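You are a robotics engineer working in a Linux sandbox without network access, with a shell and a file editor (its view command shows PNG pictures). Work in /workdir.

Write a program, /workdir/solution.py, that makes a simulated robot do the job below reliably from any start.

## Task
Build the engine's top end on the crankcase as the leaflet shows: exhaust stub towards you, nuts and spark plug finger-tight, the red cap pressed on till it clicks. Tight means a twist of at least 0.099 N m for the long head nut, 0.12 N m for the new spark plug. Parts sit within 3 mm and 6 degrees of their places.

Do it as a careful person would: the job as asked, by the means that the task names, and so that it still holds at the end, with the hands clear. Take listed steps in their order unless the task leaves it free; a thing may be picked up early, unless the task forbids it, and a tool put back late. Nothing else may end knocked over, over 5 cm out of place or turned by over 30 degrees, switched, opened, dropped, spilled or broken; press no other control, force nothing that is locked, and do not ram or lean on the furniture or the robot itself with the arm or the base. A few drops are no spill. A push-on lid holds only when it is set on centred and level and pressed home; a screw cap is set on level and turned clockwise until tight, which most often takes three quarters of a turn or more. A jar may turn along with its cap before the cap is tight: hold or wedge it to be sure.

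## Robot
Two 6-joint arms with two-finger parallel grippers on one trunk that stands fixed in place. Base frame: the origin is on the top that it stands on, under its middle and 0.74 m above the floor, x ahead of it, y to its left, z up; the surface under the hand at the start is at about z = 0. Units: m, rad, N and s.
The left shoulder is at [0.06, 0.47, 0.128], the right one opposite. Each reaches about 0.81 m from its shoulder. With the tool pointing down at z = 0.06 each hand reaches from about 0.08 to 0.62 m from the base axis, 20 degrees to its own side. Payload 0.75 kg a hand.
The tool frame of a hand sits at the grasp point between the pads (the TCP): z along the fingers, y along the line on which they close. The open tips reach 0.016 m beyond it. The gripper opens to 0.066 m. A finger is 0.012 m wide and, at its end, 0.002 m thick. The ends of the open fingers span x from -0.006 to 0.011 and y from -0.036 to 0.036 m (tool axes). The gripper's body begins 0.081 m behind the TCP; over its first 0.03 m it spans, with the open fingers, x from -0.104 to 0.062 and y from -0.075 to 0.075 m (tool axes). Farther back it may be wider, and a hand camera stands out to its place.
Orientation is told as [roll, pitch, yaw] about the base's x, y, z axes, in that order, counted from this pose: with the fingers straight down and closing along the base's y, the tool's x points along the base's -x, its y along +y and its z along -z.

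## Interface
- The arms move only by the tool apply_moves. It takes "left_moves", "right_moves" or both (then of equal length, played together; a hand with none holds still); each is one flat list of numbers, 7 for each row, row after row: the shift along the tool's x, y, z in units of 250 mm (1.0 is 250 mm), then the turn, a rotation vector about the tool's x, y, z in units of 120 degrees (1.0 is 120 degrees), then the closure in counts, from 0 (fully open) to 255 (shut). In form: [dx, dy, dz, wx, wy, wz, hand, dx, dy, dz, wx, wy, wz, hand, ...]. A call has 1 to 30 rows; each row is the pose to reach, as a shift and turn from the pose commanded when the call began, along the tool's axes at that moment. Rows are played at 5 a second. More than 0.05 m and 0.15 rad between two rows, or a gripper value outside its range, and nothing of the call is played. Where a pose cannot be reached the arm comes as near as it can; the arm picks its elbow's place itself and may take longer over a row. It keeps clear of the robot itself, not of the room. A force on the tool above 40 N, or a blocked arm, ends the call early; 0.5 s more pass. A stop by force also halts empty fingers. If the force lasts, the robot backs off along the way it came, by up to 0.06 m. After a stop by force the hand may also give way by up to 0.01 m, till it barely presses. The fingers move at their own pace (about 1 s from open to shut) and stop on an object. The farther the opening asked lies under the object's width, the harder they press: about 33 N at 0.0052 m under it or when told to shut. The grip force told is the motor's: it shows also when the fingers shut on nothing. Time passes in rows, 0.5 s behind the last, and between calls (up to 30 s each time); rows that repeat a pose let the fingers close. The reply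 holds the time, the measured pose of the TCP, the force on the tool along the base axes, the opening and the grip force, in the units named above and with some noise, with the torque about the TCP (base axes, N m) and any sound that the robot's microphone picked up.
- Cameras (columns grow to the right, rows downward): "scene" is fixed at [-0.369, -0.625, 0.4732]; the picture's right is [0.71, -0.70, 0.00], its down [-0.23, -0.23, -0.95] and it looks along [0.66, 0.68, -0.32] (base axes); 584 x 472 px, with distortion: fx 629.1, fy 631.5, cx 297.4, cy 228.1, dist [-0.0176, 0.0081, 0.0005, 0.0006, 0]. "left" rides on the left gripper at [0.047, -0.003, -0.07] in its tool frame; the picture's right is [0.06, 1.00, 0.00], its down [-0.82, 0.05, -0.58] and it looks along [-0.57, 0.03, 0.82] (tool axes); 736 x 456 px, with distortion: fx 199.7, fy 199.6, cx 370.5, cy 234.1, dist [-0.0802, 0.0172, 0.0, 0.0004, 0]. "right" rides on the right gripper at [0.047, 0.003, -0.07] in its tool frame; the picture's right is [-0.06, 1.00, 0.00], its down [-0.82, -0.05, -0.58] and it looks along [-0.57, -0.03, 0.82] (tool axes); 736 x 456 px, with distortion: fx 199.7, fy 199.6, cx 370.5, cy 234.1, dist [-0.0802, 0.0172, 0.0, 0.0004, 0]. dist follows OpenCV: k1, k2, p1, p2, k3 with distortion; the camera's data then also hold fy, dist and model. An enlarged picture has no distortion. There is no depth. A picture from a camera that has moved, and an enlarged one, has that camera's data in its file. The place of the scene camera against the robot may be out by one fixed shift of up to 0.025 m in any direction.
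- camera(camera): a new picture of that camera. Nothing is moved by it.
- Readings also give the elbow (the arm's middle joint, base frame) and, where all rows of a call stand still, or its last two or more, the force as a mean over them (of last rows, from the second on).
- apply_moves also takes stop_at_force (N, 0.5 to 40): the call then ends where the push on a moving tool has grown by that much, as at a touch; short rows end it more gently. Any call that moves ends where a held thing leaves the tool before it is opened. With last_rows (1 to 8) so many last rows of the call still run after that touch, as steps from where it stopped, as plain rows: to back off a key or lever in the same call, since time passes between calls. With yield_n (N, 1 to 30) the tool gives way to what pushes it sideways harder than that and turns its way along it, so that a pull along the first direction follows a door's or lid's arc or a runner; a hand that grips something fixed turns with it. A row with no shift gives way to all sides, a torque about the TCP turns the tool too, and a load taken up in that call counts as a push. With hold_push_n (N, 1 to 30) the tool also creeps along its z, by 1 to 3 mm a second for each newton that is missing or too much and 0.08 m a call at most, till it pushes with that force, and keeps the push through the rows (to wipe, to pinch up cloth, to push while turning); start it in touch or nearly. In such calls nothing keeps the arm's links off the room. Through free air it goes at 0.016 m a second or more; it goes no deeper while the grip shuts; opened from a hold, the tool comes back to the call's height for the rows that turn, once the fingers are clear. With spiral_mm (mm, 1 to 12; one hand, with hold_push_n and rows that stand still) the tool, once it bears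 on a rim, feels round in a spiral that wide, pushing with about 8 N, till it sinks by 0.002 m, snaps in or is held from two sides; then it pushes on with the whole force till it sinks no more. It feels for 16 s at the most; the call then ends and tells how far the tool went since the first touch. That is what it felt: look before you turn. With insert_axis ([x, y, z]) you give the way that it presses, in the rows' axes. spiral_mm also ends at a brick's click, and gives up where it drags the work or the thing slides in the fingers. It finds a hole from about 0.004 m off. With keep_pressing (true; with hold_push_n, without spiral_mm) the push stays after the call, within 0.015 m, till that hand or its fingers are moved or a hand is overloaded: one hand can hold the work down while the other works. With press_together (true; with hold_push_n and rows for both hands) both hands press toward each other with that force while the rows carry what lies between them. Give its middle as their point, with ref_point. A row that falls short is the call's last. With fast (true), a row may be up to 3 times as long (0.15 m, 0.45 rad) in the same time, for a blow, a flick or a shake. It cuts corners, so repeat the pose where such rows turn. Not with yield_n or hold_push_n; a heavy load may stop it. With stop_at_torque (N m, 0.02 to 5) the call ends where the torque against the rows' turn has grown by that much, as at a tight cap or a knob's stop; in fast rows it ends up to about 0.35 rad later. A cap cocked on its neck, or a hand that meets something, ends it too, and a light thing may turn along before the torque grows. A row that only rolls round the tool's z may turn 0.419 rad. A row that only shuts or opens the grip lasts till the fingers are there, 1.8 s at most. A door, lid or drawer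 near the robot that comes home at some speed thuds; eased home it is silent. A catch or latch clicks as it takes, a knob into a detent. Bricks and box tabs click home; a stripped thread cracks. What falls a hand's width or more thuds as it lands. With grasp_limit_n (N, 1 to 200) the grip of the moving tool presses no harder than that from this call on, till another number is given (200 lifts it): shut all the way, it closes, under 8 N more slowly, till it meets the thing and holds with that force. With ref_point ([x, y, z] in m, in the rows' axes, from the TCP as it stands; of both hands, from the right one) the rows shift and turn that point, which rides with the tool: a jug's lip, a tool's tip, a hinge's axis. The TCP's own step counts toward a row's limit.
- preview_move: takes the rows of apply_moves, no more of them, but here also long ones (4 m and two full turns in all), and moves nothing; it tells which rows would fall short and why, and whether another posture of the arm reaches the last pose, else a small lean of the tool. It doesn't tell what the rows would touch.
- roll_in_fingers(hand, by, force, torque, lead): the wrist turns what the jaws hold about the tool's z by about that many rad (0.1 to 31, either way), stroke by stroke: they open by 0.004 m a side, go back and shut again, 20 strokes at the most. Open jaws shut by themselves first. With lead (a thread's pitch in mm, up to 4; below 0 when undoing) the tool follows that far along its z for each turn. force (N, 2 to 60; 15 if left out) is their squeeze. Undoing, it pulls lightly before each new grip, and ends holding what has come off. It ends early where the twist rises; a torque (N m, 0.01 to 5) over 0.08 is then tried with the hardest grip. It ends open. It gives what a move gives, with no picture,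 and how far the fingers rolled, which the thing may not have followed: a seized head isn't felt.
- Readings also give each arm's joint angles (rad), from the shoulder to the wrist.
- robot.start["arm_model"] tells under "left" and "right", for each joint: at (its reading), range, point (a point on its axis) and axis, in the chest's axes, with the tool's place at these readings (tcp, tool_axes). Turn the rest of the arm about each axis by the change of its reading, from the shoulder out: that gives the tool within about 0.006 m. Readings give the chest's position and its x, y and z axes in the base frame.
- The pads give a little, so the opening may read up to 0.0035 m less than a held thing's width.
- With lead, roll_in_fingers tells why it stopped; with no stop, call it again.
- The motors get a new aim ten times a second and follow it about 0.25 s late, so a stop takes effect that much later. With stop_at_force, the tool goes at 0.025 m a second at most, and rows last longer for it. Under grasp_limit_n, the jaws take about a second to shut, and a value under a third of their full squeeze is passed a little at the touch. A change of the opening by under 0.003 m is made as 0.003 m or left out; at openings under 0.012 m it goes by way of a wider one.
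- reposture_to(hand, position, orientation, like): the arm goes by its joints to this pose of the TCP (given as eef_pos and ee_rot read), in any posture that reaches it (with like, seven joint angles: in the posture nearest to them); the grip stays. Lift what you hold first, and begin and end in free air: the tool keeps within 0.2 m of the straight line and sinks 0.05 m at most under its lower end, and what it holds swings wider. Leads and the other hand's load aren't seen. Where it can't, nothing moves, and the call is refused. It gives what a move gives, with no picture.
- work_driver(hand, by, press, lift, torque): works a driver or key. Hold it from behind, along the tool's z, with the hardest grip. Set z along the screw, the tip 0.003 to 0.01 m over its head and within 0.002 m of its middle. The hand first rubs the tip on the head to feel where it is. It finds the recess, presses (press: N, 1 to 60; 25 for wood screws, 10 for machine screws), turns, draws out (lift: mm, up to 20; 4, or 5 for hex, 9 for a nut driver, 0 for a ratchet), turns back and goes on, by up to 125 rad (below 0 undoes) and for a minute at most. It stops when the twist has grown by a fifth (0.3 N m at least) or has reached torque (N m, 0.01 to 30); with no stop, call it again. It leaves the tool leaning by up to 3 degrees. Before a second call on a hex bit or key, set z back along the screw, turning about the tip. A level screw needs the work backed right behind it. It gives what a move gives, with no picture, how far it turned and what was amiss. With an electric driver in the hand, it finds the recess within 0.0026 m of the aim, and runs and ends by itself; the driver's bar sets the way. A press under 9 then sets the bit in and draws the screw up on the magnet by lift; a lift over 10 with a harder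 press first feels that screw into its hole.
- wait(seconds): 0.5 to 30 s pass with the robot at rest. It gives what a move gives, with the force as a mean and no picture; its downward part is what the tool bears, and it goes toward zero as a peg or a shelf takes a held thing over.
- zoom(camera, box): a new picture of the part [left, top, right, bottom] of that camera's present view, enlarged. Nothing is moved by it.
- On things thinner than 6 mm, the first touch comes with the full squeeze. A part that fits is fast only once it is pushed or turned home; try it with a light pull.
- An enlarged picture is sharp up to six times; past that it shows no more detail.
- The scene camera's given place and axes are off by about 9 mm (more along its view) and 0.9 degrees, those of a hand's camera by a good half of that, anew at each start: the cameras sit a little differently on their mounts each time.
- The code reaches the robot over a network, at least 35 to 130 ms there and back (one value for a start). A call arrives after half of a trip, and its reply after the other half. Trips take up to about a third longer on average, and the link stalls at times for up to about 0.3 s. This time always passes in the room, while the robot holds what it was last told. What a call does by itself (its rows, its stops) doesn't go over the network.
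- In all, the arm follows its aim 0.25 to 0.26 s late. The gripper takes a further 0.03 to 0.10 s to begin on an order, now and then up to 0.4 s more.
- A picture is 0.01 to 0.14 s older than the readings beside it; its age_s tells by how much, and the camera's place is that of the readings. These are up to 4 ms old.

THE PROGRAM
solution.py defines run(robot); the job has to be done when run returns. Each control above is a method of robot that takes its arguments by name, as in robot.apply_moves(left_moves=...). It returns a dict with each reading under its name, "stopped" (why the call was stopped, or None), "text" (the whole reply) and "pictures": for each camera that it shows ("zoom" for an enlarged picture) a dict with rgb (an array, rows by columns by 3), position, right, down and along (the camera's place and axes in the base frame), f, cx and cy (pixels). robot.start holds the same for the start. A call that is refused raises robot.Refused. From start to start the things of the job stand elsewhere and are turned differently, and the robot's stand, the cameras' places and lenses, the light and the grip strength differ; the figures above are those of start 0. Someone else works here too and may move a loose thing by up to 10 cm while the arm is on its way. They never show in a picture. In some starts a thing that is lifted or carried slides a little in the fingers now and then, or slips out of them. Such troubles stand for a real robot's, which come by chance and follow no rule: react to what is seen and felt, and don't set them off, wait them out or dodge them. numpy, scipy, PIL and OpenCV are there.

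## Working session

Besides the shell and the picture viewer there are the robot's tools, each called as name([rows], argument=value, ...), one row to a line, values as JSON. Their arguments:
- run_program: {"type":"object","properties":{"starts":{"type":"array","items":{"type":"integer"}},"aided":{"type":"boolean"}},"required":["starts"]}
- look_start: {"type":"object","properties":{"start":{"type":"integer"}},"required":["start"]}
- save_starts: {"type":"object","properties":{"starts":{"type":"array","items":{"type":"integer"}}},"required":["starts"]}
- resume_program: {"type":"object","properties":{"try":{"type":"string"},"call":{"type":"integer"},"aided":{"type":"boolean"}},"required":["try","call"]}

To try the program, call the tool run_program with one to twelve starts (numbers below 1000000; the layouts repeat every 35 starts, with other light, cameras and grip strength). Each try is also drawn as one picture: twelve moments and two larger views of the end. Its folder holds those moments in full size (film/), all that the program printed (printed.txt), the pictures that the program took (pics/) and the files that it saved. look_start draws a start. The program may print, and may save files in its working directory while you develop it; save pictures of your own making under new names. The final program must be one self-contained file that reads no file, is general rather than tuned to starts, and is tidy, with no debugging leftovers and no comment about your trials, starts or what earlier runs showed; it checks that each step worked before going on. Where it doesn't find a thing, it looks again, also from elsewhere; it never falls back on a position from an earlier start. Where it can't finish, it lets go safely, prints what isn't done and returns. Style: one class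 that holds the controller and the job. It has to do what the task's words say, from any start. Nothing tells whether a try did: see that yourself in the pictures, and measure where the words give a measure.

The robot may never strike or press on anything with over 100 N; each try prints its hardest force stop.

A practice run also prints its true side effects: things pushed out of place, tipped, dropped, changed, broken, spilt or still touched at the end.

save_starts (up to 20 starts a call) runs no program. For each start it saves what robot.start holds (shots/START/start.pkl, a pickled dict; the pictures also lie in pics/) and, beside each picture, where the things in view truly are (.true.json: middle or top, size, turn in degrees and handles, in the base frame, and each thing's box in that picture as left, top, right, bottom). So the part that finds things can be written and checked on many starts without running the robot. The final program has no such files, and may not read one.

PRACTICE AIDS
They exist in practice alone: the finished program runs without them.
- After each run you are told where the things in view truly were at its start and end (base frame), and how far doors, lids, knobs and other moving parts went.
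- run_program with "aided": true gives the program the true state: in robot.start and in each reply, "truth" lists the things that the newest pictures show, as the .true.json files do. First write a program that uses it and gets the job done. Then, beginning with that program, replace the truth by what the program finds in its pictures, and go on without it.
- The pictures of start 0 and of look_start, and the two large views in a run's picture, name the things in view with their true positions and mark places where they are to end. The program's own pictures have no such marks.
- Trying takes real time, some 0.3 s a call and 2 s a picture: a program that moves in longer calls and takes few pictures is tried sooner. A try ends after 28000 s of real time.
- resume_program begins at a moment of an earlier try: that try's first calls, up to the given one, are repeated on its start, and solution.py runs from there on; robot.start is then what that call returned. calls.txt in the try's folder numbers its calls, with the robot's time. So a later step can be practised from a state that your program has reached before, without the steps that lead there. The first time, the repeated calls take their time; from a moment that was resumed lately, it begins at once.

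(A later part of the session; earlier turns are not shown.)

```bash
cd /workdir && cat src/g_move.py src/h_hand.py | cut -c1-140 | head -330
```

```text
    # ---- keeping clear of things ----

    def reach(self, hand, pose):
        """The joint readings for a pose, or None where the arm cannot take it."""
        q = self.joints_for(hand, pose)
        return q if (q > JOINT_LOW).all() and (q < JOINT_HIGH).all() else None

    def reach_leaning(self, hand, pose, most=0.7, elbow=0.0):
        """The joint readings for a pose, with the tool leaning towards the shoulder till the elbow is bent that far."""
        axis = unit(np.cross(UP, shoulder_of(hand) - pose[:3, 3]))
        for angle in np.arange(0, most, 0.012):
            q = self.reach(hand, frame(pose[:3, 3], turn(axis * angle) @ pose[:3, :3]))
            if q is not None and q[2] >= elbow:
                return q
        return None

    def within_reach(self, hand, pose, point):
        """The pose, leaned a little about a point of its frame where the arm would else be all but straight."""
        pivot = carry(pose, point)
        axis = unit(np.cross(UP, shoulder_of(hand) - pivot))
        for angle in np.arange(0, 0.056, 0.005):
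            leaned = frame(pivot, turn(axis * angle)) @ frame(-pivot) @ pose
            if self.joints_for(hand, leaned)[2] > JOINT_LOW[2] + 0.1:
                break
        return leaned

    def gaps(self, hand, q, opening, load=None, skip=(), floor=0.0):
        """How near the arm and its load (a thing in the tool's frame) come to a floor, the wall and each thing close by."""
        tool = self.true_tool(hand, q)
        _, elbow, wrist = linkage(hand, q + self.arms[hand].errors[:6])
        finger = FINGER_BALLS + [0, opening / 2, 0, 0]
        balls = np.r_[finger, finger * [1, -1, 1, 1], BODY_BALLS]
        if load is not None:
            balls = np.r_[balls, np.pad(carry(load.pose, load.shape.points), ((0, 0), (0, 1)))]
        points = np.r_[carry(tool, balls[:, :3]), np.linspace(wrist, elbow, 7)]
        radii = np.r_[balls[:, 3], np.full(7, 0.045)]
        gaps = [(points[:, 2] - radii).min() - floor, self.wall - (points[:, 0] + radii).max()]
        for item in self.things:
            if not any(item is other for other in skip):
                near = np.linalg.norm(points - middle_of(item), axis=1) - radii < item.shape.radius + 0.03
                if near.any():
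                    gaps.append((distance_to(item, points[near]) - radii[near]).min())
        return np.array(gaps)

    def opening(self, hand):
        return self.reading[hand + "_opening"]

    def room_at(self, hand, q, opening, load):
        """How far an arm and its load stay from everything, and above the height for travelling."""
        return self.gaps(hand, q, opening, load, floor=TRAVEL_FLOOR).min()

    def way_up(self, hand, pose, opening, load):
        """Joint readings from a pose straight up, each with the room there, as far as free air or the arm's reach."""
        elbow = 0.0
        for rise in np.arange(0, 0.25, 8 * MM):
            q = self.reach_leaning(hand, shifted(pose, rise * UP), elbow=elbow * (rise > 0.01))
            if q is None:
                return
            room, elbow = self.room_at(hand, q, opening, load), min(EASY_ELBOW, q[2] - 0.01)
            yield q, room
            if room > FREE_AIR:
                return

    def shaft(self, hand, pose, opening, load=None, skip=(), strict=True):
        """Joint readings from a pose straight up into free air, or None; if strict, also where the hand would hit something."""
        path, least = [], 0.0
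        for q, room in self.way_up(hand, pose, opening, load):
            if strict:
                gap = self.gaps(hand, q, opening, skip=skip).min()
                least = least if path else min(gap - 0.3 * MM, 0)
                if gap < max(least, -BRUSH):
                    return None
            path.append(q)
            if room > FREE_AIR:
                return path
        return None

    def free_air_over(self, hand, pose, least=FREE_AIR / 2):
        """Joint readings from a pose straight up into free air or, failing that, to the roomiest place on the way."""
        way = list(self.way_up(hand, pose, self.opening(hand), self.arms[hand].grip))
        rooms = [room for _, room in way]
        if not way or max(rooms) < least:
            raise RuntimeError(f"the {hand} arm has no way up from a place")
        return [q for q, _ in way[:np.argmax(rooms) + 1]]

    def route(self, hand, start, goal):
        """Corners of a way between two joint readings that keeps clear of everything."""
        def gap(q):
            return self.room_at(hand, q, self.opening(hand), self.arms[hand].grip)

        room = min(TRAVEL_GAP, gap(start) - 2 * MM, gap(goal) - 2 * MM)

        def clear(a, b, ample):
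            count = int(np.abs(b - a) @ [0.6, 0.6, 0.45, 0.25, 0.25, 0.12] / 0.012) + 2
            shares = np.linspace(0, 1, count)[np.argsort(np.arange(count) * 0.618 % 1)]
            return all(gap(a + (b - a) * share) >= min(ample, room + 0.1 * ample * count * min(share, 1 - share))
                       for share in shares)

        def ways_up(q):
            higher = [self.reach_leaning(hand, shifted(self.true_tool(hand, q), rise * UP), elbow=EASY_ELBOW)
                      for rise in (0.04, 0.1, 0.16)]
            higher = [above for above in higher if above is not None] + [np.array([q[0], -0.35, 1.75, 0, 1.6, q[5]])]
            return [higher[:count] for count in range(len(higher) + 1)] + [higher[-1:]]

        ups, downs = ways_up(start), ways_up(goal)
        ways = [[*ups[a], *downs[b][::-1]] for a, b in sorted(np.ndindex(len(ups), len(downs)), key=sum)]
        detours = np.clip((start + goal) / 2 + self.dice.normal(0, [0.3, 0.25, 0.3, 0.3, 0.3, 1.2], (150, 6)),
                          JOINT_LOW + 0.1, JOINT_HIGH - 0.1)
        ends = np.array([tool_at(hand, q)[:3, 3] for q in (start, goal)])
        detours = sorted(detours, key=lambda via: np.linalg.norm(ends - tool_at(hand, via)[:3, 3], axis=1).sum())[:110]
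        detours = [[*ups[k % 2], via, *downs[k % 2][::-1]] for k, via in enumerate(detours)]
        for ample, choice in ((2, ways), (1, ways), (1, detours), (0.5, ways), (0.5, detours)):
            for way in choice:
                if all(clear(*leg, ample * TRAVEL_GAP) for leg in zip([start, *way], [*way, goal])):
                    return [*way, goal]
        raise RuntimeError(f"no clear way for the {hand} arm")

    # ---- moving precisely with joints that stick ----

    def aim_for(self, hand, q, heading):
        """Where joints that move by their heading's sign have to be aimed for friction to leave them at q."""
        outreach = np.linalg.norm((linkage(hand, q)[2] - shoulder_of(hand))[:2])
        band = JOINT_BAND + JOINT_BAND_BY_OUTREACH * outreach + self.arms[hand].lag
        return q + band.mean(0) + heading * (band[1] - band[0]) / 2

    def learn_lag(self, hand, goal, heading):
        miss = goal - self.told_joints(hand)
        arm = self.arms[hand]
        arm.lag = np.clip(arm.lag + miss * np.abs(heading) * (0.4 + 0.2 * np.array([-heading, heading])), -0.016, 0.016)

    def follow(self, hand, path, pace=1.0):
        """Takes the joints through a path of readings; tells why they were stopped, or None."""
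        last, heading = self.told_joints(hand), np.zeros(6)
        aims = []
        for q in path:
            moves = np.abs(q - last) > 1.5 * MM
            heading, last = np.where(moves, np.sign(q - last), heading), np.where(moves, q, last)
            aims.append(self.aim_for(hand, q, heading))
        return self.play(hand, self.rows_along(hand, aims, pace))

    def move(self, hand, path):
        """Follows a path to its end. Friction in a stretched arm can read as a push: such an arm goes on, the shoulder first."""
        for _ in range(5):
            corners = np.array([self.told_joints(hand), *path])
            stopped = self.follow(hand, path)
            if not stopped:
                return
            self.relax(hand)
            self.check_hold(hand)
            if self.told_joints(hand)[2] > EASY_ELBOW + 0.1:
                break
            away = np.linalg.norm(corners - self.told_joints(hand), axis=1)
            path = path[np.argmin(away[:-1] + away[1:] - np.linalg.norm(np.diff(corners, axis=0), axis=1)):]
            self.step_joints(hand, np.clip(path[0] - self.told_joints(hand), -0.05, 0) * np.eye(6)[1], False)
        raise RuntimeError(f"the {hand} arm was stopped on its way")

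    def travel(self, hand, goal):
        """Takes an arm through free air, with the other one out of its way."""
        self.park(OTHER[hand])
        self.move(hand, self.route(hand, self.told_joints(hand), goal))

    def park(self, hand):
        if np.linalg.norm(self.tool(hand)[:3, 3] - self.park_pose(hand)[:3, 3]) > 0.05:
            self.move(hand, self.route(hand, self.told_joints(hand), self.reach(hand, self.park_pose(hand))))

    def rise(self, hand):
        within = np.clip(self.told_joints(hand), JOINT_LOW + 0.02, JOINT_HIGH - 0.02)
        self.move(hand, self.free_air_over(hand, self.true_tool(hand, within), -np.inf))

    def descend(self, hand, pose):
        """Travels to the free air over a pose and comes straight down to it."""
        path = self.free_air_over(hand, pose)
        self.travel(hand, path[-1])
        if len(path) > 1:
            self.move(hand, path[-2::-1])

    def correction(self, hand, pose, point, tolerance):
        """What is amiss with the tool's pose, in tolerances, and the joints' change that mends it with the fewest big joints."""
        q, at = self.told_joints(hand), frame(point)
        now = self.tool(hand) @ at
        miss = step_between(now, pose @ at) / tolerance
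        slopes = np.array([step_between(now, self.true_tool(hand, q + d) @ at) / tolerance for d in 1e-4 * np.eye(6)]).T / 1e-4
        for joints in ([3, 4, 5], [0, 3, 4, 5], [0, 2, 3, 4, 5], [0, 1, 2, 3, 4, 5]):
            change = np.zeros(6)
            part = slopes[:, joints]
            change[joints] = np.linalg.solve(part.T @ part + 400 * np.eye(len(joints)), part.T @ miss)
            if np.linalg.norm(slopes @ change - miss) < 0.8:
                break
        return miss, np.clip(q + change, JOINT_LOW, JOINT_HIGH) - q

    def step_joints(self, hand, change, learn=True):
        heading = np.sign(change) * (np.abs(change) > 1.0 * MM)
        goal = self.told_joints(hand) + change
        self.anchor(hand, self.aim_for(hand, goal, heading))
        if learn:
            self.learn_lag(hand, goal, heading)

    def relax(self, hand):
        """Aims the joints where they stand, so that the tool presses no more."""
        self.step_joints(hand, np.zeros(6))

    def settle(self, hand, pose, point=(0, 0, 0), sideways=0.5 * MM, upwards=1.0 * MM, tilt=0.012, tries=8):
        """Brings the tool to a pose, minding most where a point of its frame lies; tells what is amiss, in tolerances."""
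        tolerance = np.array([sideways, sideways, upwards, tilt, tilt, tilt])
        for attempt in range(tries + 1):
            miss, change = self.correction(hand, pose, point, tolerance)
            if np.linalg.norm(miss) < 1.2 + 0.08 * attempt or attempt == tries:
                self.note("  settled", attempt, (miss * tolerance * 1e3).round(1))
                return np.linalg.norm(miss)
            if np.abs(change).max() > 0.08:
                self.glide(hand, pose)
            else:
                self.step_joints(hand, change)

    def line_to(self, hand, pose):
        """Joint readings that take the tool straight to a pose."""
        now = self.tool(hand)
        step = step_between(now, pose)
        count = int(np.linalg.norm(step[:3]) / (6 * MM)) + 1
        path = [self.reach_leaning(hand, nudged(now, step * (k + 1) / count)) for k in range(count)]
        if any(q is None for q in path):
            raise RuntimeError(f"a place is out of the {hand} arm's reach")
        return path

    def glide(self, hand, pose):
        self.move(hand, self.line_to(hand, pose))

    def press(self, hand, pose, point, force):
        """Moves the tool to a pose and bears down there with a point of its frame; tells how far above the pose that stays."""
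        path = self.line_to(hand, pose)
        heights = [carry(self.true_tool(hand, path[-1] + d), point)[2] for d in 1e-4 * np.eye(7, 6)]
        give = force * (heights[-1] - np.array(heights[:6])) / 1e-4 / JOINT_STIFFNESS
        shares = [*np.linspace(0, 1, 2 + int(force / 5))[1:], 1]
        self.follow(hand, path + [path[-1] + give * share for share in shares])
        miss = carry(self.tool(hand), point) - carry(pose, point)
        self.note("  pressed", force, (miss * 1e3).round(1), self.reading[hand + "_ft_force"], self.heard)
        return miss[2]

    def set_opening(self, hand, opening):
        arm = self.arms[hand]
        closure = float(np.clip(255 * (1 - opening / FULL_OPENING), 0, 255))
        if closure != arm.closure:
            arm.closure = closure
            self.order(self.robot.apply_moves, **{hand + "_moves": [0.0] * 6 + [closure]})

    # ---- choosing grasps ----

    @staticmethod
    def grasp_at(place, azimuth, tilt, depth, width, cost=0.0, ahead=3, spin=0.0):
        """The tool's pose in a thing's frame that has the place between the pads, so many millimetres beyond the TCP."""
        pose = frame(np.array(place) * MM, about_z(azimuth) @ about_y(np.radians(tilt)) @ POINT_DOWN @ about_z(spin))
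        return Record(pose=pose @ frame([-ahead * MM, 0, -depth * MM]), width=width * MM, opening=(width + 11) * MM, cost=cost)

    def grasps_for(self, item, tilts):
        quarters = np.arange(4) * np.pi / 2
        if item.kind in (*GASKETS, "barrel"):
            radius, height, width = (30, 62, 21.5) if item.kind == "barrel" else (29.5, 1, 17)
            depths = {8: 0} if item.kind == "barrel" else {9.5: 0, 13: 2.5, 15.5: 4}
            return [self.grasp_at([radius * np.cos(a), radius * np.sin(a), height], a + b, tilt, depth, width, abs(tilt) / 30 + cost)
                    for a in quarters for b in quarters[1::2] for tilt in tilts for depth, cost in depths.items()]
        if item.kind == "head":
            return [self.grasp_at([0, 0, 25], a, tilt, 10, 31, abs(tilt) / 30) for a in quarters[::2] for tilt in tilts]
        station, depth, width = RODS[item.kind]
        if is_upright(item) and item.kind in HEXAGONS:
            station, depth, width = HEXAGONS[item.kind]
            return [self.grasp_at([0, 0, station], a, tilt, depth, width, abs(tilt) / 30, 0)
                    for a in BEARINGS[::4] for tilt in tilts]
        if is_askew(item):
            top = np.arctan2(item.pose[2, 1], item.pose[2, 0])
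            return [self.grasp_at([0, 0, station], top + np.pi * (tilt < 0), tilt, depth + less, width,
                                  abs(tilt) / 30 + less + abs(aside), 3 + aside)
                    for tilt in SLANTS for less in (0, 1) for aside in (0, -2, 2)]
        if is_upright(item):
            depths = {depth - 3.5: 0, depth: 2, depth + 1.6: 4.5} if item.kind == "washer" else {depth: 0}
            return [self.grasp_at([0, 0, station], a, tilt, depth, width, abs(tilt) / 30 + cost)
                    for a in BEARINGS for tilt in tilts for depth, cost in depths.items()]
        top = np.arctan2(item.pose[2, 1], item.pose[2, 0])
        holds = [(station, width + 2 * (item.kind == "nut"), 0)]
        if item.kind == "plug" and 90 in tilts:
            holds += [(55, 11, 2), (18, 20.5, 1)]
        grasps = [self.grasp_at([0, 0, station], top + roll + np.pi * (tilt < 0), tilt, depth + less, width,
                                cost + 4 * abs(roll) + less / 3)
                  for station, width, cost in holds for roll in (0, -0.25, 0.25) for less in (0, 2)
                  for tilt in tilts if abs(tilt) > 30]
        if 90 in tilts and item.kind != "plug":
            length = 2 * item.shape.middle[2] / MM
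            grasps += [self.grasp_at([0, 0, length / 2], top + roll, 90, depth + less, length, 1 + abs(roll) + less / 3, spin=spin)
                       for roll in (0, -0.25, 0.25, -0.5, 0.5, -0.75, 0.75) for less in (0, 2) for spin in quarters[1::2]]
        return grasps

    def strain(self, hand, pose, opening, skip, rise=0.0):
        """How awkward a pose is for an arm that has to come down to it upright; infinite where it cannot."""
        q = self.reach(hand, pose) if pose[2, 2] < -0.5 else None
        above = None if q is None else self.reach_leaning(hand, shifted(pose, rise * UP), 0.04)
        if above is None:
            return np.inf
        gaps = self.gaps(hand, q, opening, skip=skip)
        if gaps.min() < -BRUSH:
            return np.inf
        ends = np.minimum(above - JOINT_LOW, JOINT_HIGH - above)
        failures = sum(other == hand and np.abs(q - joints).max() < 0.3 for other, joints in self.failed)
        tightness = np.exp(-gaps / (4 * MM)).sum() * 3 + (gaps.min() < 0.3 * MM) * (8 - 4 * gaps.min() / MM)
        return tightness + np.exp(-ends / [0.1, 0.1, 0.2, 0.3, 0.08, 0.2]) @ [2, 2, 6, 2, 2, 2] + 4 * failures

    def handiness(self, item, tilts):
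        """The least strain with which an arm gets hold of a thing."""
        options = [(grasp.cost + self.strain(hand, item.pose @ grasp.pose, grasp.opening, [item]), hand, grasp)
                   for hand in SIDE for grasp in self.grasps_for(item, tilts)]
        return next((cost for cost, hand, grasp in sorted(options, key=lambda option: option[0])
                     if cost < np.inf and self.shaft(hand, item.pose @ grasp.pose, grasp.opening, skip=[item])), np.inf)

    def attempt(self, hand, pose):
        """Notes the posture that is tried next, so that another is chosen where it fails."""
        self.trying = [(hand, self.joints_for(hand, pose))]

    def plan(self, item, goals, tilts, rise=0.0):
        """The best arm, grasp and goal for carrying a thing to one of the goals in one go, or None."""
        known, options, poses = {}, [], [item.pose]
        if item.kind in ("dowel", "nut", "washer") and item.pose[2, 2] < 0.3:
            poses.append(item.pose @ frame(item.shape.middle * 2, about_y(np.pi)))

        def strain(hand, pose, opening, rise):
            key = (hand, rise, (pose.round(4) + 0.0).tobytes())
            if key not in known:
                known[key] = self.strain(hand, pose, opening, [item], rise)
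            return known[key]

        for hand in SIDE:
            for pose in poses:
                for grasp in self.grasps_for(thing(item.kind, pose), tilts):
```

```bash
cd /workdir && cat src/g_move.py src/h_hand.py | tail -n +331
```

```text
                    cost = grasp.cost + strain(hand, pose @ grasp.pose, grasp.opening, 0.0)
                    if cost < np.inf:
                        options.append(Record(cost=cost, hand=hand, grasp=grasp, start=pose, goal=None))
        best = None
        for option in sorted(options, key=lambda option: option.cost):
            if best is not None and option.cost > best.cost - 0.5:
                break
            costs = [strain(option.hand, goal @ option.grasp.pose, option.grasp.opening, rise) for goal in goals]
            option.cost, option.goal = option.cost + min(costs), goals[np.argmin(costs)]
            if option.cost < (np.inf if best is None else best.cost) and all(
                    self.shaft(option.hand, pose @ option.grasp.pose, option.grasp.opening, skip=[item])
                    for pose in (option.start, option.goal)):
                best = option
        self.note("plan", item.kind, best and (best.hand, round(best.cost, 2), len(known),
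                  self.reach(best.hand, best.start @ best.grasp.pose).round(2), self.reach(best.hand, best.goal @ best.grasp.pose).round(2)))
        return best

    # ---- looking from the hand ----

    def show(self, picture, items):
        pass

    def near(self, item, picture):
        """The other things that may hide a part of this one in a picture."""
        eye, middle = picture.pose[:3, 3], middle_of(item)
        others = []
        loads = [self.in_hand(hand) for hand, arm in self.arms.items() if arm.held is not None and arm.held is not item]
        for other in self.things + loads:
            share = np.clip((middle_of(other) - eye) @ (middle - eye) / np.sum((middle - eye) ** 2), 0, 1)
            aside = np.linalg.norm(eye + share * (middle - eye) - middle_of(other))
            if other is not item and aside < other.shape.radius + item.shape.radius:
                others.append(other)
        return others

    def look_at(self, hand, item, play, reach, drops=(0,), doubt=0.008):
        """Fits a thing to a close-up from where the hand is, trying it lower by each drop; tells the picture if it shows there."""
        picture = self.close_up(hand, carry(item.pose, item.shape.points), reach + 1 * MM)
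        before, others, fits = item.pose, self.near(item, picture), []
        for drop in drops:
            item.pose = shifted(before, -drop * MM * UP)
            fits.append((self.fit(item, [picture], play, reach, others) - doubt * abs(drop), item.pose))
        item.support, item.pose = max(fits, key=lambda fit: fit[0])
        self.note("look", item.kind, [round(fit[0], 2) for fit in fits], (step_between(before @ frame(item.shape.middle), item.pose @ frame(item.shape.middle)) * 1e3).round(1))
        self.show(picture, [item])
        if item.support < 0.2:
            item.pose = before
            return None
        return picture

    def in_hand(self, hand):
        """The held thing, put where the hand has it."""
        arm = self.arms[hand]
        arm.held.pose = self.tool(hand) @ arm.grip.pose
        return arm.held

    def holds(self, hand):
        return self.arms[hand].held is not None and self.opening(hand) > 0.55 * self.arms[hand].width

    def check_hold(self, hand):
        if self.arms[hand].held is not None and not self.holds(hand):
            raise RuntimeError(f"the {self.arms[hand].held.kind} slipped out of the fingers")

    def look_in_hand(self, hand):
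        """Checks that the thing is still held, and sees how."""
        arm = self.arms[hand]
        self.check_hold(hand)
        item = self.in_hand(hand)
        axes = self.tool(hand)[:3, :3]
        if item.kind in RODS:
            level = unit(np.cross(UP, axes[:, 1]))
            play = freedom([0.35, 0.7, 1.5], [1.5, 4, 1.5], np.c_[level, axes[:, 1], np.cross(level, axes[:, 1])])
            self.look_at(hand, item, play, 3 * MM, (0, -3, 3, 6), 0.03)
        else:
            self.look_at(hand, item, freedom([1.5, 0.7, 1], [1.5, 4, 1.5], axes), 3 * MM, (0, -3, 3, 6))
        arm.grip.pose = inverse(self.tool(hand)) @ item.pose

    def top_end(self):
        """The studs and the parts on them as one thing, with the edges that can be relied on."""
        solids, edges = [], []
        for item in [thing("studs", self.engine.pose)] + [item for item in self.things if item.fixed and item.kind in FITTINGS]:
            pose = inverse(self.engine.pose) @ item.pose
            if carry(pose, item.shape.points)[:, 2].max() > 0.135:
                solids += [carry(pose, solid) / MM for solid in item.shape.solids]
                if item.kind in ("studs", "head"):
                    own = item.shape.edges
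                    edges.append(np.c_[carry(pose, own[:, :3]) / MM, own[:, 3:6] @ pose[:3, :3].T, own[:, 6] / MM])
        return thing("studs", self.engine.pose, shape(solids, edges))

    def sight_engine(self, hand, guess):
        """Where the engine stands as this arm sees it from where it is."""
        top = self.top_end()
        top.pose = guess
        picture = self.close_up(hand, carry(top.pose, top.shape.edges[:, :3]), 4 * MM)
        load = [self.in_hand(hand)] if self.arms[hand].held is not None else []
        support = self.fit(top, [picture], freedom([2, 2, 1], [0.2, 0.2, 0.7]), 4 * MM, load)
        self.note("studs", round(support, 2), (step_between(guess @ frame([0, 0, .17]), top.pose @ frame([0, 0, .17])) * 1e3).round(1))
        self.show(picture, [top])
        return top.pose if support > 0.2 else guess

    # ---- taking up and setting down ----

    def pick(self, item, option):
        hand, grasp, arm = option.hand, option.grasp, self.arms[option.hand]
        item.pose = option.start
        way = item.pose[:3, 2] if item.kind in LARGE else UP

        def just_clear():
            pose = item.pose @ grasp.pose
            heights = (carry(item.pose, item.shape.points) - carry(pose, [0, 0, 16 * MM])) @ way
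            return shifted(pose, way * (heights.max() + 6 * MM))

        self.attempt(hand, item.pose @ grasp.pose)
        self.set_opening(hand, grasp.opening)
        self.travel(hand, self.free_air_over(hand, just_clear())[-1])
        if not self.look_at(hand, item, self.play_of(item, 3), 7 * MM):
            raise RuntimeError(f"the {item.kind} is no longer where it was")
        self.glide(hand, just_clear())
        if not self.look_at(hand, item, self.play_of(item, 1.5), 4 * MM):
            raise RuntimeError(f"the {item.kind} is no longer where it was")
        self.settle(hand, just_clear(), sideways=1.2 * MM, upwards=2.5 * MM, tilt=0.02, tries=3)
        self.glide(hand, shifted(item.pose @ grasp.pose, 1 * MM * way))
        self.settle(hand, item.pose @ grasp.pose, [0, 0, 10 * MM], sideways=0.7 * MM, upwards=0.7 * MM)
        if (item.pose @ grasp.pose @ [0, 0, 16 * MM, 1])[2] > carry(item.pose, item.shape.points)[:, 2].max() - 2.6 * MM:
            self.press(hand, shifted(item.pose @ grasp.pose, -2 * MM * UP), [0, 0, 16 * MM], 3)
        self.look_at(hand, item, self.play_of(item, 1), 2 * MM)
        grip = inverse(self.tool(hand)) @ item.pose
        self.set_opening(hand, 0)
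        self.note("closed", self.opening(hand), (step_between(inverse(grasp.pose), grip) * 1e3).round(1))
        if not 0.68 * grasp.width < self.opening(hand) < grasp.width + 3 * MM:
            self.set_opening(hand, grasp.opening)
            raise RuntimeError(f"the fingers missed the {item.kind}")
        across = grip[:3, :3] @ grasp.pose[:3, 1]
        grip = frame(axes=turn(np.cross(across, [0, 1, 0]) * [1, 0, 1])) @ grip
        grip[1, 3] -= (grip @ grasp.pose)[1, 3]
        self.forget(item)
        for other in self.things:
            other.fixed |= other.kind == "holder" and np.linalg.norm(middle_of(other) - middle_of(item)) < 0.02
        arm.held, arm.grip, arm.width = item, thing(item.kind, grip), grasp.width
        arm.origin = None if is_askew(item) or item.kind == "washer" else item.pose
        if self.fallen is not None and self.fallen.kind == item.kind:
            self.fallen = None
        self.rise(hand)

    def unwedge(self, hand):
        """Draws fingertips that cannot open, since they have slid in between the head's boss and its fins, out half open."""
        width, pose = self.arms[hand].width, self.tool(hand)
        for slack in (1.7, 1.0, 2.4, 1.4, 2.0):
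            if self.opening(hand) > width + 5 * MM:
                return
            self.glide(hand, pose)
            self.set_opening(hand, width + slack * MM)
            self.glide(hand, shifted(pose, 7 * MM * UP))
            self.set_opening(hand, width + 9 * MM)

    def let_go(self, hand):
        arm = self.arms[hand]
        self.relax(hand)
        item = self.in_hand(hand)
        self.set_opening(hand, arm.width + 9 * MM)
        if item.kind == "head":
            self.unwedge(hand)
        self.things.append(item)
        arm.held = arm.grip = None
        return item

    def set_down(self, hand, goal):
        arm = self.arms[hand]
        self.attempt(hand, goal @ inverse(arm.grip.pose))
        self.travel(hand, self.free_air_over(hand, goal @ inverse(arm.grip.pose))[-1])
        self.look_in_hand(hand)
        pose, foot = goal @ inverse(arm.grip.pose), arm.grip.pose[:3, 3]
        self.glide(hand, shifted(pose, 6 * MM * UP))
        self.settle(hand, shifted(pose, 4 * MM * UP), foot, sideways=3 * MM, upwards=1.5 * MM, tries=3)
        self.press(hand, shifted(pose, (self.tool(hand) - pose)[:3, 3] * [1, 1, 0]), foot, 1.5)
        item = self.let_go(hand)
        item.pose, item.merit = frame([*item.pose[:2, 3], goal[2, 3]], goal[:3, :3]), 2.0
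        self.rise(hand)

    def put_back(self, hand):
        """Sets a held thing down where it was taken from or, if it would not rest well there, level on a free spot."""
        arm = self.arms[hand]
        goals = [arm.origin] if arm.origin is not None else [frame([*spot, 0], about_z(yaw))
                                                             for spot in self.free_spots(arm.held) for yaw in BEARINGS[::2]]
        strains = [self.strain(hand, shifted(goal, 8 * MM * UP) @ inverse(arm.grip.pose), arm.width, []) for goal in goals]
        self.set_down(hand, goals[np.argmin(strains)])

    def free_spots(self, item):
        """Places on the bench with room for a thing, the roomy ones between the arms first."""
        spots = np.array([(x, y, 0.005) for x in np.arange(0.08, 0.45, 0.02) for y in np.arange(-0.3, 0.36, 0.02)])
        room = np.min([distance_to(other, spots) for other in self.things if other is not item], 0) - item.shape.radius
        merit = np.where(room > min(0.018, room.max() - 0.012), 3 * np.minimum(room, 0.06) - 0.5 * np.abs(spots[:, 1]), -np.inf)
        chosen = []
        while len(chosen) < 12 and merit.max() > -np.inf:
            chosen.append(spots[merit.argmax(), :2])
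            merit[np.linalg.norm(spots[:, :2] - chosen[-1], axis=1) < 0.06] = -np.inf
        return chosen

    def relay(self, item, goals, tilts, rise):
        """The best way to set a thing down upright where an arm can take it on to the goals, or None."""
        options, drop = [], 6 * MM * (item.kind == "washer" and is_askew(item))
        for spot in self.free_spots(item):
            stands = turned_about(frame([*spot, drop], goals[0][:3, :3]), 24 if item.kind in RODS else len(goals))
            first = self.plan(item, stands, SLANTS)
            self.forget(item)
            second = first and self.plan(thing(item.kind, first.goal), goals, tilts, rise)
            self.things.append(item)
            if second:
                first.cost += second.cost
                options.append(first)
            if len(options) >= 3 and min(option.cost for option in options) < 3 + len(options):
                break
        return min(options, key=lambda option: option.cost, default=None)

    def shift(self, item):
        """The best way to move a small thing, upright or lying as it is, to where it is easy to take, or None."""
        lying, options = not is_upright(item), []
        roll = lying * np.arctan2(item.pose[2, 1], -item.pose[2, 0])
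        for spot in self.free_spots(item):
            if np.linalg.norm(spot - self.engine.pose[:2, 3]) > 0.19 and sum(map(bool, options)) < 3:
                self.forget(item)
                laid = [self.resting(item.kind, spot, yaw, lying, roll) for yaw in BEARINGS[::2]]
                goals = [other.pose for other in laid if not lying or self.handiness(other, (-45, 45)) < 4.5]
                self.things.append(item)
                options.append(goals and self.plan(item, goals, SLANTS_LYING if lying else SLANTS))
        return min(filter(None, options), key=lambda option: option.cost, default=None)

    @staticmethod
    def cheaper(option, detour, surcharge):
        """The cheaper of two ways to take a thing, either of which may be None."""
        if detour is not None:
            detour.cost += surcharge
        return min(filter(None, [option, detour]), key=lambda way: way.cost, default=None)

    def fetch(self, kind, goals, tilts, rise):
        """Takes up a thing of a kind so that it can be brought to one of the goals; tells the hand and the goal."""
        for attempt in range(4):
            item = self.locate(kind)
            self.doubts.append(middle_of(item))
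            direct = best = self.plan(item, goals, tilts, rise)
            if best is None or best.cost > 7 + 7 * (kind in GASKETS) + 2 * (kind == "washer") + 6 * attempt:
                best = self.cheaper(best, self.relay(item, goals, tilts, rise), 2)
            if kind in RODS and not is_askew(item) and (best is None or best.cost > 14 + 6 * attempt):
                best = self.cheaper(best, self.shift(item), 7)
            if best is None:
                raise RuntimeError(f"no arm gets at the {kind}")
            self.pick(item, best)
            self.doubts.pop()
            if best is direct:
                return direct.hand, direct.goal
            self.set_down(best.hand, best.goal)
        raise RuntimeError(f"the {kind} could not be brought within reach")

    def shut_in(self, item):
        """Whether the barrel and the head, once on the engine, would make a small thing much harder to get at."""
        tilts, before = SLANTS if is_upright(item) else SLANTS_LYING, self.things
        self.things = before + [thing(kind, self.engine.pose @ frame(np.array(seat) * MM))
                                for kind, seat, _ in STEPS if kind in ("barrel", "head")]
        later = self.handiness(item, tilts)
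        self.things = before
        self.note("  shut in?", item.kind, round(later, 1), later > 6 and round(self.handiness(item, tilts), 1))
        return later > 6 and later > self.handiness(item, tilts) + 1.5

    def clear_corners(self):
        """Moves aside the small things that the engine would shut in as it grows."""
        for item in self.things[:]:
            near = np.linalg.norm((middle_of(item) - self.engine.pose[:3, 3])[:2]) < 0.18
            if item.kind in RODS and not item.fixed and near and self.trust(item) > item.merit - 0.6 and self.shut_in(item):
                item = self.examine(item)
                option = item and self.shift(item)
                if option:
                    self.doubts.append(middle_of(item))
                    self.pick(item, option)
                    self.set_down(option.hand, option.goal)
```

```bash
cd /workdir && cat src/i_job.py | head -230
```

```text
    # ---- getting the parts onto the engine ----

    def lookout(self, hand, pose):
        """Joint readings in the free air near a pose from which the engine shows best past the hand and its load."""
        arm, top, options = self.arms[hand], self.top_end(), []
        for aside in [np.zeros(2), *circle(0.04)[::3], *circle(0.07)[::3]]:
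            path = self.shaft(hand, shifted(pose, [*aside, 0]), self.opening(hand), arm.grip, strict=False)
            if path:
                view = self.view(hand, path[-1])
                tool = self.true_tool(hand, path[-1])
                view.fingers = fingers_of(tool, arm.width)
                shown = len(self.visible_edges(top, view, [thing(arm.held.kind, tool @ arm.grip.pose)], 4 * MM)[0])
                options.append((min(shown / 200, 1) - 4 * np.linalg.norm(aside) + 2 * min(path[-1][2] - EASY_ELBOW, 0), path[-1]))
        if not options:
            raise RuntimeError(f"the {hand} arm does not get over the engine")
        return max(options, key=lambda option: option[0])[1]

    def line_up(self, hand, goal, entry):
        """Brings the held part just over where it meets the engine; tells the tool's pose for each height of the part."""
        arm = self.arms[hand]

        def tool_for(height):
            pose = engine @ frame([*goal[:2, 3], height], goal[:3, :3]) @ inverse(arm.grip.pose)
            return self.within_reach(hand, pose, arm.grip.pose[:3, 3])

        engine = self.engine.pose
        self.attempt(hand, tool_for(entry))
        self.travel(hand, self.lookout(hand, tool_for(entry + 3 * MM)))
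        self.look_in_hand(hand)
        engine = self.sight_engine(hand, engine)
        self.descend(hand, tool_for(entry + 5 * MM))
        self.settle(hand, tool_for(entry + 3.5 * MM), arm.grip.pose[:3, 3], sideways=1 * MM, upwards=1.5 * MM, tries=3)
        self.look_in_hand(hand)
        if arm.held.kind not in LARGE:
            engine = nudged(engine, step_between(engine, self.sight_engine(hand, engine)) / 2)
        return tool_for

    def lower(self, hand, pose):
        """Lowers the held part by a short way in one step of the joints; tells how far from the pose it stays."""
        foot = self.arms[hand].grip.pose[:3, 3]
        self.step_joints(hand, self.correction(hand, pose, foot, np.array([0.5, 0.5, 1, 12, 12, 12]) * MM)[1], False)
        self.check_hold(hand)
        miss = carry(self.tool(hand), foot) - carry(pose, foot)
        self.note("lowered", (miss * 1e3).round(1), self.reading[hand + "_ft_force"])
        return miss

    def is_past(self, hand, pose):
        """Whether a small part truly is lower than the tool would have it at a pose, and has not just given way in the fingers."""
        arm = self.arms[hand]
        if arm.held.kind not in ("dowel", "washer", "nut"):
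            return True
        height = carry(pose, arm.grip.pose[:3, 3])[2]
        self.look_in_hand(hand)
        return arm.held.support > 0.28 and arm.held.pose[2, 3] < height

    def thread_on(self, hand, tool_for, entry):
        """Gets the held part past the height at which it meets the engine, trying round about where it bears on something."""
        arm = self.arms[hand]
        enough = FITTINGS[arm.held.kind].enough
        for k in range(9):
            aside = np.array([np.cos(2.4 * k), np.sin(2.4 * k), 0]) * 0.9 * MM * np.sqrt(k)
            if k:
                self.glide(hand, shifted(tool_for(entry + 7 * MM), aside))
            if k in (1, 3, 6):
                self.look_in_hand(hand)
            if self.settle(hand, shifted(tool_for(entry + 2.7 * MM), aside), arm.grip.pose[:3, 3]) < 5:
                for depth in enough + np.array([3, 7]) * MM:
                    miss = self.lower(hand, shifted(tool_for(entry - depth), aside))
                    if (miss[2] < min(depth - enough, 5.5 * MM) and np.linalg.norm(miss[:2]) < 5 * MM
                            and self.is_past(hand, tool_for(entry - 2 * MM))):
                        return
        raise RuntimeError(f"the {arm.held.kind} does not go on")

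    def put_on(self, step):
        """Fetches a step's part and leaves it on the engine; tells the hand, which is still round it."""
        fitting, height = FITTINGS[step.kind], step.seat[2] + step.clear
        goals = turned_about(self.engine.pose @ frame([*step.seat[:2], height]), fitting.alike)
        hand, goal = self.fetch(step.kind, goals, fitting.tilts, fitting.entry + 3 * MM - height)
        arm = self.arms[hand]
        if step.kind == "plug":
            goal = goal @ frame(axes=about_z(self.joints_for(hand, goal @ inverse(arm.grip.pose))[5] + STROKE - 0.2))
        goal = inverse(self.engine.pose) @ goal
        tool_for = self.line_up(hand, goal, fitting.entry)
        self.thread_on(hand, tool_for, fitting.entry)
        self.heard = ""
        if step.kind == "plug":
            self.press(hand, tool_for(fitting.entry - 6 * MM), arm.grip.pose[:3, 3], 2)
            self.twist(hand, self.tool(hand), STROKE)
        elif not step.clear:
            for force in (6, 14, 20, 26, 32) if step.kind == "cap" else (4,):
                if not self.has_clicked():
                    self.press(hand, tool_for(height), arm.grip.pose[:3, 3], force)
        elif self.in_hand(hand).pose[2, 3] > height + 3 * MM:
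            self.follow(hand, self.line_to(hand, tool_for(height)))
        self.check_hold(hand)
        step.part = self.let_go(hand)
        step.part.fixed = True
        if step.kind in TORQUES:
            step.part.pose = levelled(step.part.pose)
        else:
            step.part.pose = self.engine.pose @ frame(step.seat, goal[:3, :3])
        return hand

    # ---- pressing parts home ----

    def has_clicked(self):
        return "snap" in self.heard or "click" in self.heard

    def rings_stud(self, washer, picture, engine):
        """Whether a washer's brass, or the glare on it, shows all round its stud."""
        ring = carry(washer.pose, COLOUR_RINGS["washer"] * MM)
        for blocker in [thing("studs", engine), *picture.fingers]:
            ring = ring[~hidden_by(blocker, picture.pose[:3, 3], ring, 1.5 * MM)]
        if len(ring) < 12:
            return False
        colours = sample(picture.rgb, project(picture, ring)[None])[0]
        warmth = (self.tint(colours) - self.arms[picture.hand].bench_tint) @ [1, -1]
        self.note("brass", np.mean((warmth > 0.24) | (colours.min(1) > 170)).round(2), warmth.max().round(2))
        return np.mean((warmth > 0.24) | (colours.min(1) > 170)) > 0.8 and self.has_own_colour(washer, [picture])

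    def camera_over(self, part):
        return self.hover_over(middle_of(part)[:2] - [0.05, 0])

    def height_over_seat(self, hand, part, engine):
        """How far an arm sees a part above its seat, or None where the part does not show there."""
        seat = engine @ inverse(self.engine.pose) @ part.pose
        seen = thing(part.kind, shifted(seat, 1 * MM * UP))
        self.forget(part)
        if part.kind == "washer":
            picture = self.look_at(hand, seen, freedom([0.7, 0.7, 3], [3, 3, 0]), 4 * MM, (0, -5, -10))
            found = seen.support > 0.4 and self.rings_stud(seen, picture, engine)
        else:
            self.look_at(hand, seen, freedom([0.7, 0.7, 3], [1, 1, 6 if part.kind in TORQUES else 0.3]), 4 * MM, (0, -5))
            found = seen.support > (0.35 if part.kind in RODS else 0.25)
        self.things.append(part)
        height = (middle_of(seen) - carry(seat, seen.shape.middle))[2]
        self.note("over seat", part.kind, found, round(height * 1e3, 1))
        return height if found else None

    def check_seat(self, hand, step):
        """How far a step's part stands above its seat; the step is undone where two looks do not show it there."""
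        for _ in range(2):
            hand = hand or self.camera_over(step.part)
            height = self.height_over_seat(hand, step.part, self.sight_engine(hand, self.engine.pose))
            if height is not None:
                return height
            hand = None
        self.forget(step.part)
        self.fallen, step.part = step.part, None
        raise RuntimeError(f"the {step.kind} is not in its place on the engine")

    def plan_touch(self, part, place, opening, bearings):
        """The arm and pose that best bring the fingertips to a place on a part, their lowest point, and the free air over it."""
        options = []
        for tilt in (-38,) if place[2, 3] < PISTON_TOP * MM else (0, -15, 15, -28, -38, -50):
            tip = np.array([3.5 - 4 * np.sign(tilt), 0, 16]) * MM
            for azimuth in bearings:
                pose = place @ frame(axes=about_z(azimuth) @ about_y(np.radians(tilt)) @ POINT_DOWN) @ frame(-tip)
                for hand in SIDE:
                    strain = self.strain(hand, shifted(pose, -MM * UP), opening + 5 * MM, [part], 0.012)
                    options.append((strain + abs(tilt) / 30, hand, pose, tip))
        for cost, hand, pose, tip in sorted(options, key=lambda option: option[0]):
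            path = cost < np.inf and self.shaft(hand, shifted(pose, 10 * MM * UP), opening + 10 * MM, skip=[part])
            if path:
                self.note("touch", part.kind, hand, round(cost, 1), round(pose[2, 2], 2))
                return hand, pose, tip, path[-1]
        raise RuntimeError(f"no arm gets its fingertips to the {part.kind}")

    def tips_over(self, part, place, opening, bearings):
        """Brings fingertips just over a place on a part; tells the hand, its pose there, its lowest point and the engine's pose."""
        hand, pose, tip, above = self.plan_touch(part, place, opening, bearings)
        self.attempt(hand, pose)
        self.set_opening(hand, opening + 10 * MM)
        self.travel(hand, above)
        engine = self.sight_engine(hand, self.engine.pose)
        pose = engine @ inverse(self.engine.pose) @ pose
        self.glide(hand, shifted(pose, 12 * MM * UP))
        return hand, pose, tip, engine

    def press_home(self, part):
        """Presses a part home with the fingertips, again and again, till it is felt and seen or heard to be there."""
        opening, forces = PRESSINGS[part.kind][0] * MM, PRESSINGS[part.kind][1]
        top = part.pose @ frame(part.shape.edges[:, 2].max() * UP)
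        hand, pose, tip, engine = self.tips_over(part, top, opening, BEARINGS[::6 if part.kind == "barrel" else 1])
        for count, force in enumerate(forces, 1):
            self.settle(hand, shifted(pose, 10 * MM * UP), tip)
            self.set_opening(hand, opening)
            short = self.press(hand, pose, tip, force)
            self.relax(hand)
            self.set_opening(hand, opening + 10 * MM)
            self.glide(hand, shifted(pose, 12 * MM * UP))
            height = self.height_over_seat(hand, part, engine)
            felt, seen = abs(short) < 2.2 * MM, height is not None and height < 1.8 * MM
            if self.has_clicked() if part.kind == "cap" else (felt and seen or count == len(forces) and (felt or seen)):
                return self.rise(hand)
        raise RuntimeError(f"the {part.kind} does not go home")

    def see_gasket(self, hand, gasket):
        """How well a close-up bears out that a gasket lies flat on its seat, and how well that it hangs on a dowel or on both."""
        hand = hand or self.camera_over(gasket)
        seat = self.sight_engine(hand, self.engine.pose) @ inverse(self.engine.pose) @ gasket.pose
        picture = self.close_up(hand, carry(seat, gasket.shape.points), 5 * MM)
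        slant = self.engine.pose[:3, :3] @ [0.06, 0.06, 0]
        supports = []
        for rise, side, tilt in ((0, 0, 0.3), (7, 0, 0.3), (4, 1, 1.5), (4, -1, 1.5)):
            rival = thing(gasket.kind, nudged(seat, np.r_[rise * MM * UP, side * slant]))
            support = self.fit(rival, [picture], freedom([1, 1, 1], [tilt, tilt, 0.5]), 3 * MM, self.near(gasket, picture))
            supports.append(support * self.has_own_colour(rival, [picture]))
        self.note("gasket", np.round(supports, 2))
        self.show(picture, [gasket])
        return supports[0], max(supports[1:])

    def nudge_corner(self, step, stud):
        """Pushes the corner at which a gasket hangs on a dowel to and fro between the open fingertips, so that it drops."""
        place = self.engine.pose @ frame(step.seat + np.array([*stud, 4.2]) * MM, about_z(np.arctan2(stud[1], stud[0])))
        hand, pose, tip, _ = self.tips_over(step.part, place, 28 * MM, BEARINGS[[0, 1, 11, 12, 13, 23]])
        self.glide(hand, pose)
        for aside in (7.5, -7.5):
            self.settle(hand, pose, tip, sideways=1.5 * MM, tries=3)
            self.follow(hand, self.line_to(hand, pose @ frame([0, aside * MM, 0])) + self.line_to(hand, pose)[-1:], 0.05)
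        self.rise(hand)

    def ease_down(self, hand, step):
        """Nudges a gasket till it is seen to lie flat; where it hardly shows against the metal, the next part's height tells."""
        while step.nudges < 3:
            flat, hanging = self.see_gasket(hand, step.part)
            if flat > max(0.5, hanging - 0.03):
                return
            hand, step.nudges = None, step.nudges + 1
```

```bash
cd /workdir && cat src/i_job.py | tail -n +231
```

```text
            for stud in DOWEL_STUDS:
                self.nudge_corner(step, stud)

    # ---- screwing ----

    def twist(self, hand, pose, roll):
        """Turns the wrist to a roll while bearing down lightly at a pose; tells whether a rising torque stopped it."""
        aim = self.aim_for(hand, self.joints_for(hand, shifted(pose, -3.5 * MM * UP)), 0)
        aim[5] = roll
        stopped = self.play(hand, self.rows_along(hand, [aim]), stop_at_torque=0.1)
        self.note("twist", round(roll - self.told_joints(hand)[5], 2), round(self.opening(hand) * 1e3, 1),
                  (step_between(pose, self.tool(hand))[:3] * 1e3).round(1), self.reading[hand + "_wrist_torque"][2], self.told_joints(hand)[[2, 4]].round(2))
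        resisting = bool(stopped) or abs(self.reading[hand + "_wrist_torque"][2]) > 0.15
        risen = (self.tool(hand) - pose)[2, 3]
        if risen > 1 * MM:
            self.press(hand, shifted(self.tool(hand), -risen * UP), [0, 0, 0], 3)
        return resisting

    def see_hexagon(self, hand, part):
        """Sees between the open fingers how high a nut or plug stands on its thread and how it is turned."""
        picture = self.close_up(hand, carry(part.pose, part.shape.points), 6 * MM)
        rivals = [thing(part.kind, shifted(pose, rise * MM * UP)) for rise in (0, -2.5, 2.5)
                  for pose in turned_about(part.pose, 24)[:4]]
        others = self.near(part, picture)
        for k, rival in enumerate(rivals):
            rival.support = self.fit(rival, [picture], freedom([1, 1, 1.5], [0, 0, 6]), 3 * MM, others) - 0.02 * (k > 0)
        best = max(rivals, key=lambda rival: rival.support)
        self.note("hexagon", round(best.support, 2), rivals.index(best) if best is rivals[0] else "*", (carry(inverse(self.engine.pose), best.pose[:3, 3]) * 1e3).round(1),
                  round(step_between(part.pose, best.pose)[5], 2))
        self.show(picture, [best])
        if best.support > 0.3:
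            part.pose = best.pose
        return best.support > 0.3

    def take_hold(self, hand, step, ahead, roll):
        """Closes the fingers on two flats of a part on its thread, with the wrist at a roll or just past it; tells the pose."""
        part = step.part
        station, depth, _ = HEXAGONS[part.kind]
        leeway = 2 * MM * (part.kind == "nut")
        height = max(part.pose[2, 3] - 1 * MM - leeway, self.engine.pose[2, 3] + step.seat[2] + leeway)
        level = frame([*part.pose[:2, 3], height + (station + depth) * MM], part.pose[:3, :3])
        poses = [pose @ frame(axes=POINT_DOWN) @ frame([-ahead, 0, 0]) for pose in turned_about(level, 6)]
        pose = min(poses, key=lambda pose: (self.joints_for(hand, pose)[5] - roll) % (2 * np.pi))
        pose = self.within_reach(hand, pose, [0, 0, depth * MM])
        self.anchor(hand, self.aim_for(hand, self.joints_for(hand, pose), 0))
        self.settle(hand, pose, [0, 0, depth * MM], sideways=0.6 * MM, tries=5)
        self.set_opening(hand, 0)
        return pose

    def open_round(self, hand, part):
        self.relax(hand)
        self.set_opening(hand, (HEXAGONS[part.kind][2] + 10) * MM)

    def stroke(self, hand, step, way=1):
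        """Turns a part on its thread as far as the wrist goes; tells whether it came up against something."""
        pose = self.take_hold(hand, step, 0.0, -STROKE - 0.1 if way > 0 else STROKE - 1)
        grip = inverse(self.tool(hand)) @ step.part.pose
        stopped = self.twist(hand, pose, way * STROKE)
        advance = 0.0 if stopped else way * 0.8 * MM
        step.part.pose = frame(step.part.pose[:3, 3] - advance * UP, levelled(self.tool(hand) @ grip)[:3, :3])
        self.open_round(hand, step.part)
        return stopped

    def tighten(self, hand, step):
        """Turns a part on in small steps till the wrist feels its torque beyond the joint's own friction; tells whether it did."""
        middle = frame([3 * MM, 0, 0])
        pose = self.take_hold(hand, step, middle[0, 3], min(self.told_joints(hand)[5], 1.2) - 0.5)
        torques, tight = [], False
        for angle in np.arange(0.04, 0.8, 0.04):
            goal = pose @ middle @ frame(axes=about_z(angle)) @ inverse(middle)
            self.play(hand, [self.aim_for(hand, self.joints_for(hand, goal), 0)] * 3)
            torques.append(self.reading[hand + "_wrist_torque"][2])
            step.torque = np.mean(torques[-3:])
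            tight = len(torques) > 2 and step.torque > TORQUES[step.kind] + WRIST_FRICTION + 0.04 - 0.08 * angle
            if tight:
                break
        self.note("tighten", tight, torques, round(self.opening(hand) * 1e3, 1), self.heard)
        self.open_round(hand, step.part)
        return tight

    def screw_down(self, hand, step):
        """Turns a nut or plug that sits on its thread down to its seat and tight."""
        part = step.part
        if hand is None:
            option = self.plan(part, [part.pose], FITTINGS[part.kind].tilts)
            if option is None:
                raise RuntimeError(f"no arm gets at the {part.kind} to turn it")
            hand = option.hand
            self.set_opening(hand, option.grasp.opening)
            self.descend(hand, shifted(part.pose @ option.grasp.pose, 2 * MM * UP))
        resisting, unseen = False, 0
        for count in range(18):
            unseen = 0 if self.see_hexagon(hand, part) else unseen + 1
            if unseen == 2:
                self.rise(hand)
                self.check_seat(hand, step)
                raise RuntimeError(f"the {part.kind} does not show between the fingers")
            if resisting or count > 10:
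                if self.tighten(hand, step):
                    self.see_hexagon(hand, part)
                    if part.pose[2, 3] - self.engine.pose[2, 3] - step.seat[2] < 3.2 * MM:
                        return self.rise(hand)
                    self.stroke(hand, step, -1)
                self.see_hexagon(hand, part)
            resisting = self.stroke(hand, step)
        raise RuntimeError(f"the {part.kind} does not get tight")

    # ---- the job ----

    def make_fast(self, hand, step):
        """Sees to it that a part on the engine is home; the hand is the one still round it, or None."""
        if step.kind in TORQUES:
            return self.screw_down(hand, step)
        if hand is not None:
            self.rise(hand)
        if step.kind == "dowel" and hand is not None:
            return self.press_home(step.part)
        if step.kind in GASKETS:
            return self.ease_down(hand, step)
        height = self.check_seat(hand, step)
        if not self.has_clicked() if step.kind == "cap" else height > 1.8 * MM:
            self.press_home(step.part)

    def follow_up_slip(self, step):
        """Sees whether a part that slipped has come to lie in its place; otherwise everything is looked over anew."""
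        part, self.slipped = self.slipped, None
        seats = turned_about(self.engine.pose @ frame(step.seat), FITTINGS[step.kind].alike)
        seat = min(seats, key=lambda seat: np.linalg.norm(step_between(seat, part.pose)[3:]))
        placed = thing(step.kind, shifted(seat, 5 * MM * UP * (step.kind in TORQUES)), fixed=True)
        if (part.kind == step.kind and np.linalg.norm((part.pose - seat)[:2, 3]) < 0.012
                and (step.kind not in GASKETS or max(self.see_gasket(None, placed)) > 0.4)):
            step.part = placed
            self.things.append(placed)
        else:
            self.fallen = part
            self.take_stock()

    def recover(self):
        """Gets both hands empty and into free air."""
        for hand, arm in self.arms.items():
            self.relax(hand)
            if not self.holds(hand):
                if arm.held is not None:
                    self.slipped = self.in_hand(hand)
                arm.held = arm.grip = None
                if arm.closure == 255:
                    self.set_opening(hand, self.opening(hand) + 10 * MM)
            self.rise(hand)
        for hand, arm in self.arms.items():
            if arm.held is not None:
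                self.put_back(hand)

    def persist(self, action, *arguments):
        """Tries an action up to eight times, clearing the hands between tries."""
        self.failed = []
        for attempt in range(8):
            try:
                self.trying = []
                if attempt:
                    self.recover()
                return action(*arguments)
            except self.troubles as trouble:
                self.note("TROUBLE", trouble, "" if type(trouble) is RuntimeError else __import__("traceback").format_exc())
                self.failed += self.trying
                if attempt == 7:
                    raise
                print(f"Trying again: {trouble}.")

    def get_ready(self):
        """Calibrates the arms and finds everything."""
        survey = self.survey()
        self.calibrate(survey)
        self.find_fixtures(survey)
        for hand in SIDE:
            self.relax(hand)
        close = self.inspect_bench()
        self.adjust_errors(survey + close, *self.match_patches(survey + close, 5), 0.0016)
        self.find_fixtures(survey + close)
        self.take_stock(close)

    def do_step(self, step):
        if self.slipped is not None:
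            self.follow_up_slip(step)
        if step.kind == "barrel" and step.part is None and self.fallen is None:
            self.clear_corners()
        self.make_fast(self.put_on(step) if step.part is None else None, step)

    def withdraw(self):
        self.recover()
        for hand in SIDE:
            self.park(hand)

    def build(self):
        """Does the leaflet's steps in their order, and ends with the hands clear."""
        steps = [Record(kind=kind, seat=np.array(seat) * MM, clear=clear * MM, part=None, nudges=0, torque=0.0, done=False)
                 for kind, seat, clear in STEPS]
        try:
            self.persist(self.get_ready)
            for step in steps:
                self.note("==== STEP", sum(other.done for other in steps), step.kind)
                self.persist(self.do_step, step)
                step.done = True
            twists = ", ".join(f"{step.kind} {step.torque:.2f}" for step in steps if step.kind in TORQUES)
            print(f"The top end is built. Twists at the wrist in N m: {twists}.")
        except self.troubles as trouble:
            print(f"Stopped: {trouble}. Not done: {', '.join(step.kind for step in steps if not step.done)}.")
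        try:
            self.persist(self.withdraw)
        except self.troubles as trouble:
            print(f"The hands could not be drawn back: {trouble}.")


def run(robot):
    EngineBuilder(robot).build()
```

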